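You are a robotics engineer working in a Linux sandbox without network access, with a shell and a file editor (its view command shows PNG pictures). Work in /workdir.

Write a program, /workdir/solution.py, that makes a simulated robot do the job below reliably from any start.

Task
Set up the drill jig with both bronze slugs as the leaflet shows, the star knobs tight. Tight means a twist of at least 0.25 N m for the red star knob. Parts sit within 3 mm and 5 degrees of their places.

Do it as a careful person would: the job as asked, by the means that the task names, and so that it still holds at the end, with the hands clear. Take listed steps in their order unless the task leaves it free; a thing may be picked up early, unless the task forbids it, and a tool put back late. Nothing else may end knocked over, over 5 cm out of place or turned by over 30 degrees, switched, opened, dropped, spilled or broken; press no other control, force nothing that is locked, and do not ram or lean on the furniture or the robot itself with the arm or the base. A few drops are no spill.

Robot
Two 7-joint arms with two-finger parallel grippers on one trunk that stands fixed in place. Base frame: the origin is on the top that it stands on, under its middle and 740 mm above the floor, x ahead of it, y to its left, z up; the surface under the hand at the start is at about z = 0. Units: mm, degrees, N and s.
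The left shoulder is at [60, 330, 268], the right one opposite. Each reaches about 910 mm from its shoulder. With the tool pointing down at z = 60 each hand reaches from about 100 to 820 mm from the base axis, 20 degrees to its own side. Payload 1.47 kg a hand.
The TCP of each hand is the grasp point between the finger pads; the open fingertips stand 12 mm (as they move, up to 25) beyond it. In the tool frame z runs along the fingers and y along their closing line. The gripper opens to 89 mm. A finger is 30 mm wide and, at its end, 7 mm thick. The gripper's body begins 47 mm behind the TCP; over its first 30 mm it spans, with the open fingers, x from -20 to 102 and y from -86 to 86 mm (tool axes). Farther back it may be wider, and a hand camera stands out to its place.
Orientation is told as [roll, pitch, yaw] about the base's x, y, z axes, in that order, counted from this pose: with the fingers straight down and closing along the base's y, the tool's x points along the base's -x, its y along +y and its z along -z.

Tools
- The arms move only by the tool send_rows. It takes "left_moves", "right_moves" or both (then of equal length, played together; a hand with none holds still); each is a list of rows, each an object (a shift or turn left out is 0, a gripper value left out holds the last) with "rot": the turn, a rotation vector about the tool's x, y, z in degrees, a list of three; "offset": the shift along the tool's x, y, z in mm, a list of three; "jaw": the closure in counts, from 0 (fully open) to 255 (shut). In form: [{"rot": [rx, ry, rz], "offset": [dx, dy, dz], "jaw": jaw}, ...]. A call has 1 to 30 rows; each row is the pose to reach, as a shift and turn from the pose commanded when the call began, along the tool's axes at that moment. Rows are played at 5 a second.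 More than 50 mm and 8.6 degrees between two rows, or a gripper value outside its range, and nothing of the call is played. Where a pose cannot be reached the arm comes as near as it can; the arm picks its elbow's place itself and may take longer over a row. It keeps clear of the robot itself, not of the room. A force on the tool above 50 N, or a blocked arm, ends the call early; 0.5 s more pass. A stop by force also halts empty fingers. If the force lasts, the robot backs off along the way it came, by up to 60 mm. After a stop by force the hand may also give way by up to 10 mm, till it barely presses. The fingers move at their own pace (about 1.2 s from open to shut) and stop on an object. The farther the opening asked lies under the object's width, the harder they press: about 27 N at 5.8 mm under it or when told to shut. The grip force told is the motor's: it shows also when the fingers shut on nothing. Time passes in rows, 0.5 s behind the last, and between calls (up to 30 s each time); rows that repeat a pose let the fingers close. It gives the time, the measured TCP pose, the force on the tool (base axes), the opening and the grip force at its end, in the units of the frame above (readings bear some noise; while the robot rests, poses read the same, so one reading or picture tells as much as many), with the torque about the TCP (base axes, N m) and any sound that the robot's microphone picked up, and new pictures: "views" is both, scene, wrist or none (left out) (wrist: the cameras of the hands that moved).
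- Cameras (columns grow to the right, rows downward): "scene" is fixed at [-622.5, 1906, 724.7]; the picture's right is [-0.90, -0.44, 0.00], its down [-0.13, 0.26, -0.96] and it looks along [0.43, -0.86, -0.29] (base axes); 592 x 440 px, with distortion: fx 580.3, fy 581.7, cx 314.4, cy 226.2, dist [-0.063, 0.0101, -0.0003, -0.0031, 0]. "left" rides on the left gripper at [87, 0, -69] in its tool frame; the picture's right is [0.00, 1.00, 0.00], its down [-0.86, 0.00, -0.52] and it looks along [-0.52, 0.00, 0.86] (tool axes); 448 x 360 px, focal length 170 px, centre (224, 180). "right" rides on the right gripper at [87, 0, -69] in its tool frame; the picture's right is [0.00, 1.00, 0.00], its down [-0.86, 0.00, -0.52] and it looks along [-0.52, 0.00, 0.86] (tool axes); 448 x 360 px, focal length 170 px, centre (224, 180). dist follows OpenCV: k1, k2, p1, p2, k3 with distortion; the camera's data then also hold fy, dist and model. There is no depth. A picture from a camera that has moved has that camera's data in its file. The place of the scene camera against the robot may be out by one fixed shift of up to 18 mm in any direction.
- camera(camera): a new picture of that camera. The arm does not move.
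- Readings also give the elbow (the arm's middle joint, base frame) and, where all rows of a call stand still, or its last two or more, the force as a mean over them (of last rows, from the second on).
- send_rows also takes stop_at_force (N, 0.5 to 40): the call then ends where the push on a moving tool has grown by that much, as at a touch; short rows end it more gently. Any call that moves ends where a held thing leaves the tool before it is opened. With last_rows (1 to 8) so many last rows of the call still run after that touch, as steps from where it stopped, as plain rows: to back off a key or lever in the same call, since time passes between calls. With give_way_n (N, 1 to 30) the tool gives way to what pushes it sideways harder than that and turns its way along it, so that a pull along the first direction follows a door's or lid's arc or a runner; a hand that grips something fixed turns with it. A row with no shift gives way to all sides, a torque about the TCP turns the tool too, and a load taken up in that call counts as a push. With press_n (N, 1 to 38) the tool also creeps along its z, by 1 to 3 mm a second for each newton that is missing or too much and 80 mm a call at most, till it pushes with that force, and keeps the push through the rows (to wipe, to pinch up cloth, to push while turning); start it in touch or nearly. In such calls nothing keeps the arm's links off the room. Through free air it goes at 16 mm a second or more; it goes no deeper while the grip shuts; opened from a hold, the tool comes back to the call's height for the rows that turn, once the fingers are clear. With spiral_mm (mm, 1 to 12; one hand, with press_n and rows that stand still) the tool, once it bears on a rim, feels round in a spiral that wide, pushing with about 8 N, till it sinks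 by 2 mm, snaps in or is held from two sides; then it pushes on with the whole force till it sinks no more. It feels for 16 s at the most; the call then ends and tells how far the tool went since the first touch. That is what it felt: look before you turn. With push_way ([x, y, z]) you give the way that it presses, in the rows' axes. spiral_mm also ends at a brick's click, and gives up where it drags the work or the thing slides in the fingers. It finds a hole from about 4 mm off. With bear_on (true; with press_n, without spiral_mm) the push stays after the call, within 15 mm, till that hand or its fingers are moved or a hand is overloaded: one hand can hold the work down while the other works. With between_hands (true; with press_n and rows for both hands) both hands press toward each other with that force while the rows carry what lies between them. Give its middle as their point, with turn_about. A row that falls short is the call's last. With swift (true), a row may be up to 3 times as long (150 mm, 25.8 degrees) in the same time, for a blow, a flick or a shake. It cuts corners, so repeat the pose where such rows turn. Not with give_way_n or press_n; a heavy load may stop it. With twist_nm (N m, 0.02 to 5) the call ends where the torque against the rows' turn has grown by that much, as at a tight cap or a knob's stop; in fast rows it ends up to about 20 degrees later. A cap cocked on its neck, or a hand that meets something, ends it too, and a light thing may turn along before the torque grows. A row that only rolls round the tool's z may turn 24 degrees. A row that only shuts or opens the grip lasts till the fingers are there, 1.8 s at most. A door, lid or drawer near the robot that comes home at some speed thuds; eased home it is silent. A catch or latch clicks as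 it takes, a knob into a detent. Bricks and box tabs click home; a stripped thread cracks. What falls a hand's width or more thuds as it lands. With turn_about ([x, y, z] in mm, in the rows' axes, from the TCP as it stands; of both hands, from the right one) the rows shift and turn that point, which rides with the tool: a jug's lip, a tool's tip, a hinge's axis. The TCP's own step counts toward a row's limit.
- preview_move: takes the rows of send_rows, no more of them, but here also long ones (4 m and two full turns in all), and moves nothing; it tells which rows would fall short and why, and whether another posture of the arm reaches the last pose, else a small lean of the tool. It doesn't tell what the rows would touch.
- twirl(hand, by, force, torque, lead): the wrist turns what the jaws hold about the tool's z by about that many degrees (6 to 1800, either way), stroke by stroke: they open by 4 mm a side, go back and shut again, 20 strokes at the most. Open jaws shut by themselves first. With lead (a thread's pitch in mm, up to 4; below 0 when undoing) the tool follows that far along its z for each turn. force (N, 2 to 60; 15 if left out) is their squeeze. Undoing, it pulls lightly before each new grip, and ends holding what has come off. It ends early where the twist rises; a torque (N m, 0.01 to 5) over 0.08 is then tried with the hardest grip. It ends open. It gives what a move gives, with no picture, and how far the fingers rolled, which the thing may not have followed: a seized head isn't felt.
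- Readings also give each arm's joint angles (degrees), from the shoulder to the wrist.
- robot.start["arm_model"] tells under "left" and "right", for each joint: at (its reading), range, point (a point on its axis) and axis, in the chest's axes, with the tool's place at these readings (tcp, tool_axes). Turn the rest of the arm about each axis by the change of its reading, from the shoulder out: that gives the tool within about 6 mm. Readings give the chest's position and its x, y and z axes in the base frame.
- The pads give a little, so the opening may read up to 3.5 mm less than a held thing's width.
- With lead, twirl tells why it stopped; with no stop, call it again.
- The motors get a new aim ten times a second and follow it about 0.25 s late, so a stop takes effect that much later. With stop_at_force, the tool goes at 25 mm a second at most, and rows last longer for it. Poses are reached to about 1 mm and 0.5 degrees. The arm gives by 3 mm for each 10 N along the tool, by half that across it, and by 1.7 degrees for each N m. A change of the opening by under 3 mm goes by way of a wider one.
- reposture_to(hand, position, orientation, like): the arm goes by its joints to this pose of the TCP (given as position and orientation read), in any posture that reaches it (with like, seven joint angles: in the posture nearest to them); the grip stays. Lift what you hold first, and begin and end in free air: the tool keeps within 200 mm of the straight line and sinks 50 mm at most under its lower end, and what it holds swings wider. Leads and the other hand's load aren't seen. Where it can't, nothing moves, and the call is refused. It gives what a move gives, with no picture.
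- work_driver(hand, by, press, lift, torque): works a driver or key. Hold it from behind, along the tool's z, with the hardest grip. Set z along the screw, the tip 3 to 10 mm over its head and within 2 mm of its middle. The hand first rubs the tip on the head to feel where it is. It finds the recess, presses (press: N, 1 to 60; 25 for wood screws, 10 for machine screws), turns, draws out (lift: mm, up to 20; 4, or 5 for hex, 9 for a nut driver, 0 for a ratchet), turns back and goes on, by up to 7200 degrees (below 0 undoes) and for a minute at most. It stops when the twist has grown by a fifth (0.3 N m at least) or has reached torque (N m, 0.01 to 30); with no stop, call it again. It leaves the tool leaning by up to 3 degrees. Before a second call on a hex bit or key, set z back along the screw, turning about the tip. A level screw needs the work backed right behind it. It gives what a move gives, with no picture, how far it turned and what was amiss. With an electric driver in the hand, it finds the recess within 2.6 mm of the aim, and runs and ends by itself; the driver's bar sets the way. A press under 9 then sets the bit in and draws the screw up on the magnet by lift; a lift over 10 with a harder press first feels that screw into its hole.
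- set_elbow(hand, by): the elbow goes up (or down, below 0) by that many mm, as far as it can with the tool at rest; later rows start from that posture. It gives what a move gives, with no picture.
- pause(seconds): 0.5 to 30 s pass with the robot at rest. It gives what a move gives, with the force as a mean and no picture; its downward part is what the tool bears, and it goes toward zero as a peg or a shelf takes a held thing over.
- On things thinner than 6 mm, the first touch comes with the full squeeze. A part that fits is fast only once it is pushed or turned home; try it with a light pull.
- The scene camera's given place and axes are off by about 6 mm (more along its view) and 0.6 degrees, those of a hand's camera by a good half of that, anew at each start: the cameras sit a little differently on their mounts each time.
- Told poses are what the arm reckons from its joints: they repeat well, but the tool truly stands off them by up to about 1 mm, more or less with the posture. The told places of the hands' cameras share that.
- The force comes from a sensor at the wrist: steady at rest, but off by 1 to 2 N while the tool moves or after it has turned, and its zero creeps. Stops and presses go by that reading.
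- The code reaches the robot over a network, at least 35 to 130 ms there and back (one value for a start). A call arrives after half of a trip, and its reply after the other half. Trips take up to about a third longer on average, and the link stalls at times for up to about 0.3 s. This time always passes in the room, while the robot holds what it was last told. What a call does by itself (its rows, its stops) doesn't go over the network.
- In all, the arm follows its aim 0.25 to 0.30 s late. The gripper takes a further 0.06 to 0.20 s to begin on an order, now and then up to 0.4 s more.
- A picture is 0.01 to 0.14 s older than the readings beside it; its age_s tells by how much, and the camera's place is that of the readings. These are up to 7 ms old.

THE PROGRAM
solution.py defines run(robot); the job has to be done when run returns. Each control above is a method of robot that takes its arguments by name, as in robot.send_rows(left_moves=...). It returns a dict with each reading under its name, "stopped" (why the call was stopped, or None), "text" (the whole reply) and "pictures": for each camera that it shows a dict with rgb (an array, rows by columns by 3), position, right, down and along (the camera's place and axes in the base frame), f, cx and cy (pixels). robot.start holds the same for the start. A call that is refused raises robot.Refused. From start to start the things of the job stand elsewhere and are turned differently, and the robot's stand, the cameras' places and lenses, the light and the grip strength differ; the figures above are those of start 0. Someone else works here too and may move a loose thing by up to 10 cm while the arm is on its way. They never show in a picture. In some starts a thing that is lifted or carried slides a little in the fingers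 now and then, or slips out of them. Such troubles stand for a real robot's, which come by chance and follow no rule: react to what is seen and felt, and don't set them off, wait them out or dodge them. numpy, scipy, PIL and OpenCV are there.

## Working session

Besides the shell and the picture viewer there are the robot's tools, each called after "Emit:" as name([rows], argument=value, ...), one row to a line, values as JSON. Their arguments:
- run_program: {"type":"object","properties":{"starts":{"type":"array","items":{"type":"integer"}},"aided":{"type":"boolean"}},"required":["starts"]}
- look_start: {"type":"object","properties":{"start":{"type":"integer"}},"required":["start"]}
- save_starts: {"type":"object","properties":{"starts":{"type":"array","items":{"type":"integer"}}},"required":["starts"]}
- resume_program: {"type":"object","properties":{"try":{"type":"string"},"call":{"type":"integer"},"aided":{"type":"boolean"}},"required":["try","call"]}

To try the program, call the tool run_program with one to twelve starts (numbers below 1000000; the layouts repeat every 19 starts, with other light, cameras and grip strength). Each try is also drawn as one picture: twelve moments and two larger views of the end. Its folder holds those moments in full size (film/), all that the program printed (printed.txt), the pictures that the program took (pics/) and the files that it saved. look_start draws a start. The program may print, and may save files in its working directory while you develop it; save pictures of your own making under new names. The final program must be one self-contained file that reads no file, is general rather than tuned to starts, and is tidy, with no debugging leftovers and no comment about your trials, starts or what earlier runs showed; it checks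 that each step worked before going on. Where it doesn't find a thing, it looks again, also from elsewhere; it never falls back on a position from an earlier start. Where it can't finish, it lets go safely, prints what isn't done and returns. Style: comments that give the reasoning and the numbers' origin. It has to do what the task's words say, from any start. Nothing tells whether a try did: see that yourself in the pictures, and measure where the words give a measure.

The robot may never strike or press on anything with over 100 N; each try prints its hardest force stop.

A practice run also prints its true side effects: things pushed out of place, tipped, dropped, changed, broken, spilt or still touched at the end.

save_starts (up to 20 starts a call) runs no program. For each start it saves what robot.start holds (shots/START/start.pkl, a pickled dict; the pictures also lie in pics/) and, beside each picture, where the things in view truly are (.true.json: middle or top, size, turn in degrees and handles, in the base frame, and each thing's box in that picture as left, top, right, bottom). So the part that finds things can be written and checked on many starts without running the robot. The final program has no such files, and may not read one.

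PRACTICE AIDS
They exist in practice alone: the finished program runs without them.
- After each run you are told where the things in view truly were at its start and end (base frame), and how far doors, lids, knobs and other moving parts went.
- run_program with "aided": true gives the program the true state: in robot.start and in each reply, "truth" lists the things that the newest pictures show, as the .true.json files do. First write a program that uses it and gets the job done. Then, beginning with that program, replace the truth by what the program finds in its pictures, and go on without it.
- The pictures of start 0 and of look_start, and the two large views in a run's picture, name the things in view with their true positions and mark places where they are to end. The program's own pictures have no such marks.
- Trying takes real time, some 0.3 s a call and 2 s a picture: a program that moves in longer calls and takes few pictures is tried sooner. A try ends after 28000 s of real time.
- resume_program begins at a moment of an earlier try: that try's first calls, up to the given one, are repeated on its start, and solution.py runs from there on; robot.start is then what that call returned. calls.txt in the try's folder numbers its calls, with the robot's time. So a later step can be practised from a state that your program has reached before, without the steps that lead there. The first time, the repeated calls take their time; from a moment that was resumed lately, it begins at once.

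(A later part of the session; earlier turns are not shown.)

View /workdir/v/a.png

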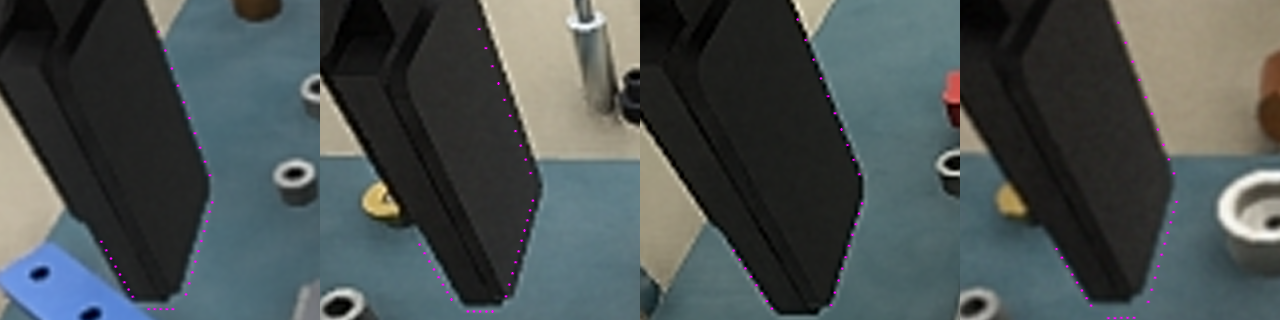

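```bash
cd /workdir; ls; wc -l src/* dev/*; cat src/10_head.py src/20_shapes.py
```

```text
dev
pics
runs
shots
solution.py
src
start0
v
   93 src/10_head.py
  133 src/20_shapes.py
  217 src/30_view.py
   64 dev/base.py
  150 dev/collect.py
   44 dev/kin.py
   29 dev/lib.py
   68 dev/measure.py
   11 dev/t_cal.py
   18 dev/t_f.py
   17 dev/tools.py
  844 total
"""Sets up the drill jig as its leaflet shows.

The leaflet's steps: rest pillars and seat rings, slugs, leaves, drill guides, washers, star knobs.
The program finds the jig, calibrates the hand cameras on it and surveys the bench. For each part
it then looks closely, stands the part up if it has tipped over, picks it, checks it in the hand,
feels it into its place and checks it there. Units are mm, degrees and N, in the base frame.
"""
import itertools

import cv2
import numpy as np
from scipy import ndimage
from scipy.spatial.transform import Rotation

UP = np.array([0., 0., 1.])
TOOL_DOWN = np.diag([-1., 1., -1.])     # the tool's axes at orientation [0, 0, 0]
SIDES = ('left', 'right')


# ---------------------------------------------------------------------------- poses

def turn(vector):
    """Rotation matrix of a rotation vector in degrees."""
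    return Rotation.from_rotvec(vector, degrees=True).as_matrix()


def turn_of(R):
    return Rotation.from_matrix(R).as_rotvec(degrees=True)


def tool_axes(orientation):
    return Rotation.from_euler('xyz', orientation, degrees=True).as_matrix() @ TOOL_DOWN


def orientation_of(R):
    return Rotation.from_matrix(R @ TOOL_DOWN).as_euler('xyz', degrees=True)


def unit(v):
    return v / (np.linalg.norm(v, axis=-1, keepdims=True) + 1e-12)


def angle_between(a, b):
    return np.degrees(np.arccos(np.clip(unit(a) @ unit(b), -1, 1)))


def heading(v):
    return np.degrees(np.arctan2(v[..., 1], v[..., 0]))


def level(degrees):
    """The level unit vector with this heading."""
    return np.array([np.cos(np.radians(degrees)), np.sin(np.radians(degrees)), 0.])


class Pose:
    """A position p and axes R (as columns)."""

    def __init__(self, p, R=np.eye(3)):
        self.p, self.R = np.array(p, float), np.array(R, float)

    def __matmul__(self, other):
        return Pose(self.outer(other.p), self.R @ other.R)

    def inverse(self):
        return Pose(-self.p @ self.R, self.R.T)

    def outer(self, points):
        return np.asarray(points) @ self.R.T + self.p

    def inner(self, points):
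        return (np.asarray(points) - self.p) @ self.R

    def shifted(self, by):
        return Pose(self.p + by, self.R)

    def at_height(self, z):
        return Pose([self.p[0], self.p[1], z], self.R)

    def nudged(self, step):
        """Shifted by step[:3] and turned about its own origin by step[3:]."""
        return Pose(self.p + step[:3], turn(step[3:]) @ self.R)

    def step_to(self, other):
        return np.concatenate([other.p - self.p, turn_of(other.R @ self.R.T)])

    @property
    def axis(self):
        return self.R[:, 2]

    @property
    def tilt(self):
        return angle_between(self.axis, UP)


# ---------------------------------------------------------------------------- shapes

def circle(radius, x=0., y=0.):
    """Points about 2 mm apart, counter-clockwise."""
    a = np.linspace(0, 2 * np.pi, max(16, int(np.pi * radius)), endpoint=False)
    return np.stack([x + radius * np.cos(a), y + radius * np.sin(a)], 1)


def rectangle(half_x, half_y, x=0., y=0., corner=0.5):
    a = np.radians(np.arange(0, 360, 0.5) + 0.25)
    way = np.stack([np.cos(a), np.sin(a)], 1)
    rim = np.sign(way) * [half_x - corner, half_y - corner] + corner * way
    rim = np.vstack([rim, rim[:1]])
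    run = np.concatenate([[0], np.cumsum(np.linalg.norm(np.diff(rim, axis=0), axis=1))])
    at = np.linspace(0, run[-1], int(run[-1] / 2), endpoint=False)
    return np.stack([x + np.interp(at, run, rim[:, 0]), y + np.interp(at, run, rim[:, 1])], 1)


def star(tip, notch):
    a = np.radians(np.arange(0, 360, 5.))
    radius = (tip + notch) / 2 + (tip - notch) / 2 * np.cos(6 * a)
    return np.stack([radius * np.cos(a), radius * np.sin(a)], 1)


def raised(outline, z):
    return np.column_stack([outline, np.full(len(outline), float(z))])


def rim_edges(outline, z):
    """An outline at height z as edge samples: rows of point and tangent."""
    tangent = unit(np.roll(outline, -1, 0) - np.roll(outline, 1, 0))
    return np.hstack([raised(outline, z), raised(tangent, 0)])


class Shape:
    """A stack of prisms, each (height, outline, [(x, radius) of its bores]), from the bottom up.

    The origin is half way up the axis.
    """

    def __init__(self, name, layers):
        self.name, self.height = name, sum(layer[0] for layer in layers)
        levels = np.cumsum([0] + [layer[0] for layer in layers]) - self.height / 2
        self.layers = [(levels[i], levels[i + 1], outline, bores)
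                       for i, (_, outline, bores) in enumerate(layers)]
        self.radius = max(np.linalg.norm(layer[1], axis=1).max() for layer in layers)
        self.reach = np.hypot(self.radius, self.height / 2)
        rims = {}
        for low, high, outline, bores in self.layers:
            for z, rim in itertools.product((low, high), [outline] + [circle(r, x) for x, r in bores]):
                # A rim that two layers share lies in a smooth wall and shows no edge.
                if rims.pop((z, rim.tobytes()), None) is None:
                    rims[z, rim.tobytes()] = rim_edges(rim, z)
        self.rims = np.vstack(list(rims.values()))
        self.skin = np.vstack([raised(outline[::2], z) for low, high, outline, _ in self.layers
                               for z in np.linspace(low, high, 2 + int((high - low) / 6))])

    def contains(self, points, grow=0.):
        x, y, z = np.moveaxis(points, -1, 0)
        radius, bearing = np.hypot(x, y), np.arctan2(y, x)
        inside = np.zeros(x.shape, bool)
        for low, high, outline, bores in self.layers:
            wall = np.interp(bearing, np.arctan2(outline[:, 1], outline[:, 0]),
                             np.linalg.norm(outline, axis=1), period=2 * np.pi)
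            here = (z >= low) & (z <= high) & (radius < wall + grow)
            for at, r in bores:
                here &= np.hypot(x - at, y) > r - grow
            inside |= here
        return inside

    def hides(self, points, eye):
        """Which of these points the shape hides from the eye (all in the shape's frame)."""
        way = unit(eye - points)
        nearest = -np.sum(points * way, 1, keepdims=True)
        first = np.maximum(0.8, nearest - self.reach)
        steps = first + (nearest + self.reach - first).clip(0) * np.linspace(0, 1, 20) ** 1.6
        return self.contains(points[:, None] + steps[..., None] * way[:, None], -0.3).any(1)

    def edges(self, eye):
        """The rims, and the lines where walls curve out of sight, that show from the eye."""
        edges = [self.rims]
        for low, high, outline, _ in self.layers:
            side, ray = np.roll(outline, -1, 0) - outline, eye[:2] - outline
            facing = side[:, 1] * ray[:, 0] - side[:, 0] * ray[:, 1] > 0
            for x, y in outline[facing != np.roll(facing, 1)]:
                edges.append([[x, y, z, 0, 0, 1] for z in np.arange(low + 1.5, high - 0.9, 2)])
        edges = np.vstack(edges)
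        return edges[~self.hides(edges[:, :3], eye)]

    def lowest(self, R):
        """How far the shape reaches below its origin when it is turned by R."""
        return -(self.skin @ R[2]).min()


# The kit's sizes, measured in calibrated close-up pictures and between the fingers.
PILLAR = Shape('rest pillar', [(11, circle(5), []), (36, circle(9), []), (15, circle(4), [])])
RING = Shape('seat ring', [(12, circle(21), [(0, 5)]), (10, circle(21), [(0, 15.5)])])
SLUG = Shape('slug', [(36, circle(15), [])])
LEAF = Shape('jig leaf', [(12, rectangle(55, 14, corner=3), [(-39, 7.4), (3, 4.6), (39, 4.6)])])
GUIDE = Shape('drill guide', [(10, circle(7), [(0, 5)]), (12, circle(11), [(0, 5)])])
WASHER = Shape('washer', [(5, circle(12), [(0, 4.5)])])
KNOB = Shape('star knob', [(9, circle(9), [(0, 4)]), (14, star(18.5, 14.5), [(0, 4)])])
STUD = Shape('stud', [(65, circle(4), [])])

# The jig's frame: on the bench under the middle of the jig's base, x away from its yellow label.
BOARD_TOP, BASE_TOP, STUD_TOP = 8., 28., 93.
STATIONS = (-50., 50.)                  # y of the two clamps
POCKET_X, STUD_X, HOLE_X, LABEL_X = -34., 8., 44., -53.5
LABEL_SIZE = np.array([15., 46.])
BASE_EDGES = np.vstack([rim_edges(outline, BASE_TOP) for outline in (
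    [rectangle(65, 100, corner=3), rectangle(*LABEL_SIZE / 2, LABEL_X)]
    + [circle(21.8, POCKET_X, y) for y in STATIONS] + [circle(5.5, HOLE_X, y) for y in STATIONS]
    + [circle(4.9, x, y) for x in (-53, 53) for y in (-88, 88)])])


# ---------------------------------------------------------------------------- the gripper

BODY_BACK = 47.                         # from the TCP back to the gripper's body
FINGER_HALF = 15.
# A finger's thickness against the distance from its tip; the linkage flares out behind it.
FINGER_PROFILE = np.array([(0, 7.5), (16, 7.5), (18, 12), (38, 12), (44, 17), (62, 33), (73, 42)])
CAMERA_AT = np.array([87., 0., -69.])


def tip_reach(width):
    """How far the fingertips stand beyond the TCP: each finger swings on a 55 mm link."""
    return np.sqrt(55 ** 2 - (width / 2 - 9) ** 2) - 30


def jaw_for(width):
    return int(round(np.clip(255 * (1 - width / 89), 0, 255)))
```

```bash
cd /workdir; cat src/30_view.py; cat dev/lib.py dev/tools.py
```

```text
# ---------------------------------------------------------------------------- pictures

def sample(image, pixels):
    pixels = np.asarray(pixels, np.float32)
    grid = pixels.reshape(-1, 1, 2) if pixels.ndim == 2 else pixels.reshape(len(pixels), -1, 2)
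    found = cv2.remap(image, grid, None, cv2.INTER_LINEAR, borderMode=cv2.BORDER_REPLICATE)
    return found.reshape(pixels.shape[:-1] + image.shape[2:])


class View:
    """One picture of a hand camera, with the hand's pose and opening."""

    def __init__(self, picture, hand, width, mount):
        self.rgb = np.asarray(picture['rgb'], np.float32)
        self.f, self.centre = picture['f'], np.array([picture['cx'], picture['cy']])
        axes = np.column_stack([picture['right'], picture['down'], picture['along']])
        self.told = Pose(picture['position'], Rotation.from_matrix(axes).as_matrix())
        self.hand, self.width = hand, width
        self.colours = None
        self.remount(mount)

    def remount(self, mount):
        """Applies the camera's calibration and masks the gripper out of the picture."""
        self.camera = self.told @ mount
        self.clear = np.ones(self.rgb.shape[:2], np.float32)
        tip = tip_reach(self.width)
        for side in (-1, 1):
            for pair in zip(FINGER_PROFILE, FINGER_PROFILE[1:]):
                self.mask([(x, side * (self.width / 2 + y), tip + 1 - back) for back, thick in pair
                           for y in (0, thick + 2) for x in (-FINGER_HALF, FINGER_HALF + 1)])
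        self.clear[305:] = 0            # the gripper's body fills the picture from this row on

    def mask(self, tool_points):
        hull = cv2.convexHull(np.int32(self.project(self.hand.outer(tool_points)).round()))
        cv2.fillConvexPoly(self.clear, hull, 0)

    def project(self, points):
        q = self.camera.inner(points)
        return self.centre + self.f * q[..., :2] / np.maximum(q[..., 2:], 1.)

    def on_plane(self, pixels, z):
        """Where the rays through these pixels meet the level z."""
        flat = (np.asarray(pixels) - self.centre) / self.f
        rays = np.concatenate([flat, np.ones_like(flat[..., :1])], -1) @ self.camera.R.T
        return self.camera.p + rays * (z - self.camera.p[2]) / np.minimum(rays[..., 2:], -1e-3)

    def shows(self, points, border=4):
        """Which points are in the picture and not behind the gripper."""
        pixels, local = self.project(points), self.hand.inner(points)
        inside = ((pixels > border) & (pixels < np.array(self.clear.shape[::-1]) - border - 1)).all(-1)
        between = (np.abs(local[..., 1]) < self.width / 2 - 0.5) & (pixels[..., 1] < 305)
        return inside & (between | (sample(self.clear, pixels) > 0.99))

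    def mm_per_pixel(self, point):
        return self.camera.inner(point)[2] / self.f

    def find_edges(self, points, tangents, reach):
        """Looks across each expected edge for the strongest step in colour within reach pixels.

        Returns the step's offset in pixels, its strength, and the offset's gradient by the point.
        """
        pixels = self.project(points)
        along = unit(self.project(points + 0.5 * tangents) - pixels)
        across = along[:, ::-1] * [1, -1]
        s = np.arange(-reach - 1, reach + 1.01, 0.5)
        line = pixels[:, None] + s[:, None] * across[:, None]
        profile = sum(sample(self.rgb, line + k * along[:, None]) for k in (-0.8, 0, 0.8)) / 3
        # Steps count relative to the brightness, so that dark parts and shadows yield edges too.
        step = np.linalg.norm(profile[:, 2:] - profile[:, :-2], axis=2)
        step *= 150 / (50 + profile.mean((1, 2)))[:, None]
        peak = (step[:, 1:-1] >= step[:, 2:]) & (step[:, 1:-1] >= step[:, :-2])
        merit = peak * np.minimum(step[:, 1:-1], 30 + step[:, 1:-1] / 2) * np.exp(-0.5 * (s[2:-2] / reach) ** 2)
        rows, best = np.arange(len(points)), merit.argmax(1)
        a, b, c = (step[rows, best + k] for k in range(3))
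        offset = s[best + 2] + 0.5 * np.clip(0.5 * (a - c) / np.minimum(a - 2 * b + c, -1e-6), -1, 1)
        lean = -np.sum(across * (pixels - self.centre), 1) / self.f
        gradient = np.column_stack([across, lean]) @ self.camera.R.T
        return offset, b * peak[rows, best], gradient * self.f / self.camera.inner(points)[:, 2:]


def edge_weight(strength):
    """0 for a step within the pictures' grain, 1 for a clear edge."""
    return np.clip((strength - 6) / 18, 0, 1)


def edge_support(offset, strength):
    return edge_weight(strength) * np.exp(-0.5 * (offset / 0.7) ** 2)


def robust_step(J, offset, weight, reach, stiffness, pull):
    """Least squares for J step = offset, deaf to strays, with springs that ask for step = pull."""
    step = np.zeros(J.shape[1])
    for _ in range(4):
        w = weight / (1 + ((offset - J @ step) / max(0.45, reach / 3)) ** 2) ** 2
        step = np.linalg.solve(J.T @ (w[:, None] * J) + stiffness, J.T @ (w * offset) + stiffness @ pull)
    return step


def seen_edges(view, shape, pose, others=()):
    edges = shape.edges(pose.inner(view.camera.p))
    points, tangents = pose.outer(edges[:, :3]), edges[:, 3:] @ pose.R.T
    seen = view.shows(points)
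    for other, at in others:
        seen &= ~other.hides(at.inner(points), at.inner(view.camera.p))
    return points[seen], tangents[seen]


def fit_pose(shape, pose, views, spread, reaches=(3, 2, 1.5, 1.5), expected=None, others=()):
    """Moves a shape until its edges lie on the pictures' edges.

    spread: how far each of x, y, z and the three turns may plausibly be from the expected pose.
    Returns the pose and the share of its visible edges that the pictures bear out.
    """
    expected, support = expected or pose, 0.
    stiffness = np.diag(1 / np.array(spread, float) ** 2)
    for reach in reaches:
        rows = []
        for view in views:
            points, tangents = seen_edges(view, shape, pose, others)
            if len(points):
                offset, strength, gradient = view.find_edges(points, tangents, reach)
                rows.append(np.column_stack([gradient, np.radians(np.cross(points - pose.p, gradient)),
                                             offset, strength]))
        if not rows:
            return pose, 0.
        rows = np.vstack(rows)
        J, offset, strength = rows[:, :6], rows[:, 6], rows[:, 7]
        step = robust_step(J, offset, edge_weight(strength), reach, stiffness, pose.step_to(expected))
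        pose, support = pose.nudged(step), edge_support(offset - J @ step, strength).mean()
    return pose, support


def label_poses(view):
    """The jig's frame as each yellow blob of the label's size would have it."""
    red, green, blue = np.moveaxis(cv2.GaussianBlur(view.rgb, (0, 0), 0.8), -1, 0)
    yellow = (green - blue > 0.3 * green + 10) & (green > 0.72 * red) & (red > 0.85 * green)
    yellow = cv2.morphologyEx(np.uint8(yellow & (view.clear > 0)), cv2.MORPH_CLOSE, np.ones((3, 3)))
    poses = []
    for outline in cv2.findContours(yellow, cv2.RETR_EXTERNAL, cv2.CHAIN_APPROX_NONE)[0]:
        points = view.on_plane(outline[:, 0], BASE_TOP)
        middle, size, yaw = cv2.minAreaRect(np.float32(points[:, :2]))
        if view.mm_per_pixel(points[0]) < 4 and (np.abs(np.sort(size) - LABEL_SIZE) < [9, 11]).all():
            yaw = (yaw + 90 * (size[0] > size[1]) + 90) % 180 - 90      # the label faces the robot
            poses.append(Pose([*middle, 0] - LABEL_X * level(yaw), turn(yaw * UP)))
    return poses


def fit_jig(views, jig, mount, reaches, mount_spread):
    """Fits the jig's frame and the camera's mount to the base's edges in these views."""
    # The jig lies flat on the bench, which the arm places within a millimetre or so.
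    stiffness = np.diag(1 / np.array([50, 50, 0.3, 0.03, 0.03, 20] + list(mount_spread)) ** 2)
    support = 0.
    for reach in reaches:
        rows = []
        for view in views:
            view.remount(mount)
            points, tangents = jig.outer(BASE_EDGES[:, :3]), BASE_EDGES[:, 3:] @ jig.R.T
            seen = view.shows(points)
            if seen.sum() < 60:
                continue
            points = points[seen]
            offset, strength, gradient = view.find_edges(points, tangents[seen], reach)
            rows.append(np.column_stack([
                gradient, np.radians(np.cross(points - jig.p, gradient)), -gradient @ view.told.R,
                -np.radians(np.cross(points - view.camera.p, gradient)) @ view.told.R, offset, strength]))
        if not rows:
            break
        rows = np.vstack(rows)
        J, offset, strength = rows[:, :12], rows[:, 12], rows[:, 13]
        flat = Pose([*jig.p[:2], 0], turn(heading(jig.R[:, 0]) * UP))
        pull = np.concatenate([jig.step_to(flat), mount.step_to(Pose([0, 0, 0]))])
        # Neighbouring samples share their errors, so five of them count as one.
        step = robust_step(J, offset, edge_weight(strength) / 5, reach, stiffness, pull)
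        jig, mount = jig.nudged(step[:6]), mount.nudged(step[6:])
        support = edge_support(offset - J @ step, strength).mean()
    for view in views:
        view.remount(mount)
    return jig, mount, support


def find_jig(views):
    """The jig's frame from uncalibrated views, or None."""
    best, found = 0.45, None
    for view in views:
        for guess in label_poses(view):
            for yaw in (0, -5, 5):
                start = Pose(guess.outer([LABEL_X, 0, 0]), turn(yaw * UP) @ guess.R) @ Pose([-LABEL_X, 0, 0])
                jig, _, support = fit_jig([view], start, Pose([0, 0, 0]), (4, 3, 2, 1.5), [4] * 3 + [0.4] * 3)
                view.remount(Pose([0, 0, 0]))
                if support > best:
                    best, found = support, jig
    return found


def calibrate(views, jig):
    """The jig's frame and the camera's mount from views taken all round the jig.

    A shift of the camera turns with the hand while the jig stays, which tells the two apart.
    The label's middles give a first estimate, near enough for the edges to lock on.
    """
    J, offsets, label = [], [], jig.outer([LABEL_X, 0, BASE_TOP])
    for view in views:
        for pose in label_poses(view):
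            seen = pose.outer([LABEL_X, 0, BASE_TOP])
            if np.linalg.norm(seen - label) < 35:
                ray = seen - view.camera.p
                slide = (np.eye(3) - np.outer(ray, UP) / ray[2])[:2]
                J.append(np.hstack([np.eye(2), -slide @ view.told.R]))
                offsets.append((seen - label)[:2])
    if len(J) < 2:
        return jig, Pose([0, 0, 0]), 0.
    J, offsets = np.vstack(J), np.concatenate(offsets)
    step = np.linalg.solve(J.T @ J + np.diag([0, 0, 0.04, 0.04, 0.04]), J.T @ offsets)
    return fit_jig(views, jig.shifted([*step[:2], 0]), Pose(step[2:]), (5, 4, 3, 2, 1.5, 1.5, 1.5),
                   [4] * 3 + [0.4] * 3)
import sys,glob,time; sys.path.insert(0,'/workdir/dev')
from tools import load,sheet,pickle
for f in sorted(glob.glob('/workdir/src/*.py')): exec(compile(open(f).read(),f,'exec'))
np.set_printoptions(precision=2,suppress=True,linewidth=200)
I0=Pose([0,0,0])
def view_of(p,mount=I0):
    h=p['hand']; st=p['state']
    v=View(p,Pose(st[h+'_position'],tool_axes(st[h+'_orientation'])),st[h+'_gripper_width'],mount); v.tag=p['tag']; v.side=h; v.truth=p.get('truth'); return v
def start_views(st): return [view_of(dict(st['pictures'][h],hand=h,state=st,tag='start')) for h in SIDES]
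def vcrop(v,X,half=35,size=280,P=(),col=(255,0,255)):
    u,w=v.project(np.array(X,float)); k=size/(2*half)
    im=cv2.warpAffine(np.uint8(v.rgb),np.array([[-k,0,size/2+k*u],[0,-k,size/2+k*w]]),(size,size),flags=cv2.INTER_CUBIC)
    if len(P):
        for q in (np.array([u,w])-v.project(P))*k+size/2: cv2.circle(im,(int(q[0]*8),int(q[1]*8)),5,col,-1,cv2.LINE_AA,3)
    return im
def dataset(run):
    s=load(run); B=[t for p in s for t in p['truth'] or [] if t['name']=='jig base'][0]['centre']
    jig0=Pose([B[0]+4,B[1]-5,0],turn(1.5*UP)); cal={}
    for h in SIDES:
        V=[view_of(p) for p in s if p['hand']==h and p['tag']=='cal']
        cal[h]=calibrate(V,jig0) if V else (Pose([B[0],B[1],0]),I0,0)
    things=[]
    for p in s:
        for t in p['truth'] or []:
            if not any(o['name']==t['name'] and np.linalg.norm(np.subtract(o['centre'],t['centre']))<15 for o in things): things.append(t)
    return [view_of(p,cal[p['hand']][1]) for p in s],cal,B,things
RUNS=['005_start0','005_start10']+[f'008_start{n}' for n in range(20,29)]
SH={'pillar':PILLAR,'ring':RING,'slug':SLUG,'leaf':LEAF,'guide':GUIDE,'washer':WASHER,'knob':KNOB}
def shape_of(t): return SH.get(t['name'].split()[-1])
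import pickle,cv2,numpy as np
def load(run,n='shots.pkl'):
    import glob
    return pickle.load(open(glob.glob(f'/workdir/runs/{run}*/{n}')[0],'rb'))
def proj(p,X):
    d=np.asarray(X,float)-p['position']; w=d@p['along']
    return np.stack([d@p['right']/w*p['f']+p['cx'],d@p['down']/w*p['f']+p['cy']],-1)
def crop(p,X,half=45,size=330):
    u,v=proj(p,X); k=size/(2*half)
    M=np.array([[-k,0,size/2+k*u],[0,-k,size/2+k*v]])
    return cv2.warpAffine(p['rgb'],M,(size,size),flags=cv2.INTER_CUBIC)
def sheet(ims,cols,name='/workdir/v/a.png',labels=None):
    ims=[np.ascontiguousarray(i).copy() for i in ims]
    if labels:
        for i,l in zip(ims,labels): cv2.putText(i,str(l),(3,14),0,0.45,(255,255,0),1)
    while len(ims)%cols: ims.append(ims[0]*0)
    cv2.imwrite(name,np.vstack([np.hstack(ims[i:i+cols]) for i in range(0,len(ims),cols)])[:,:,::-1])
```

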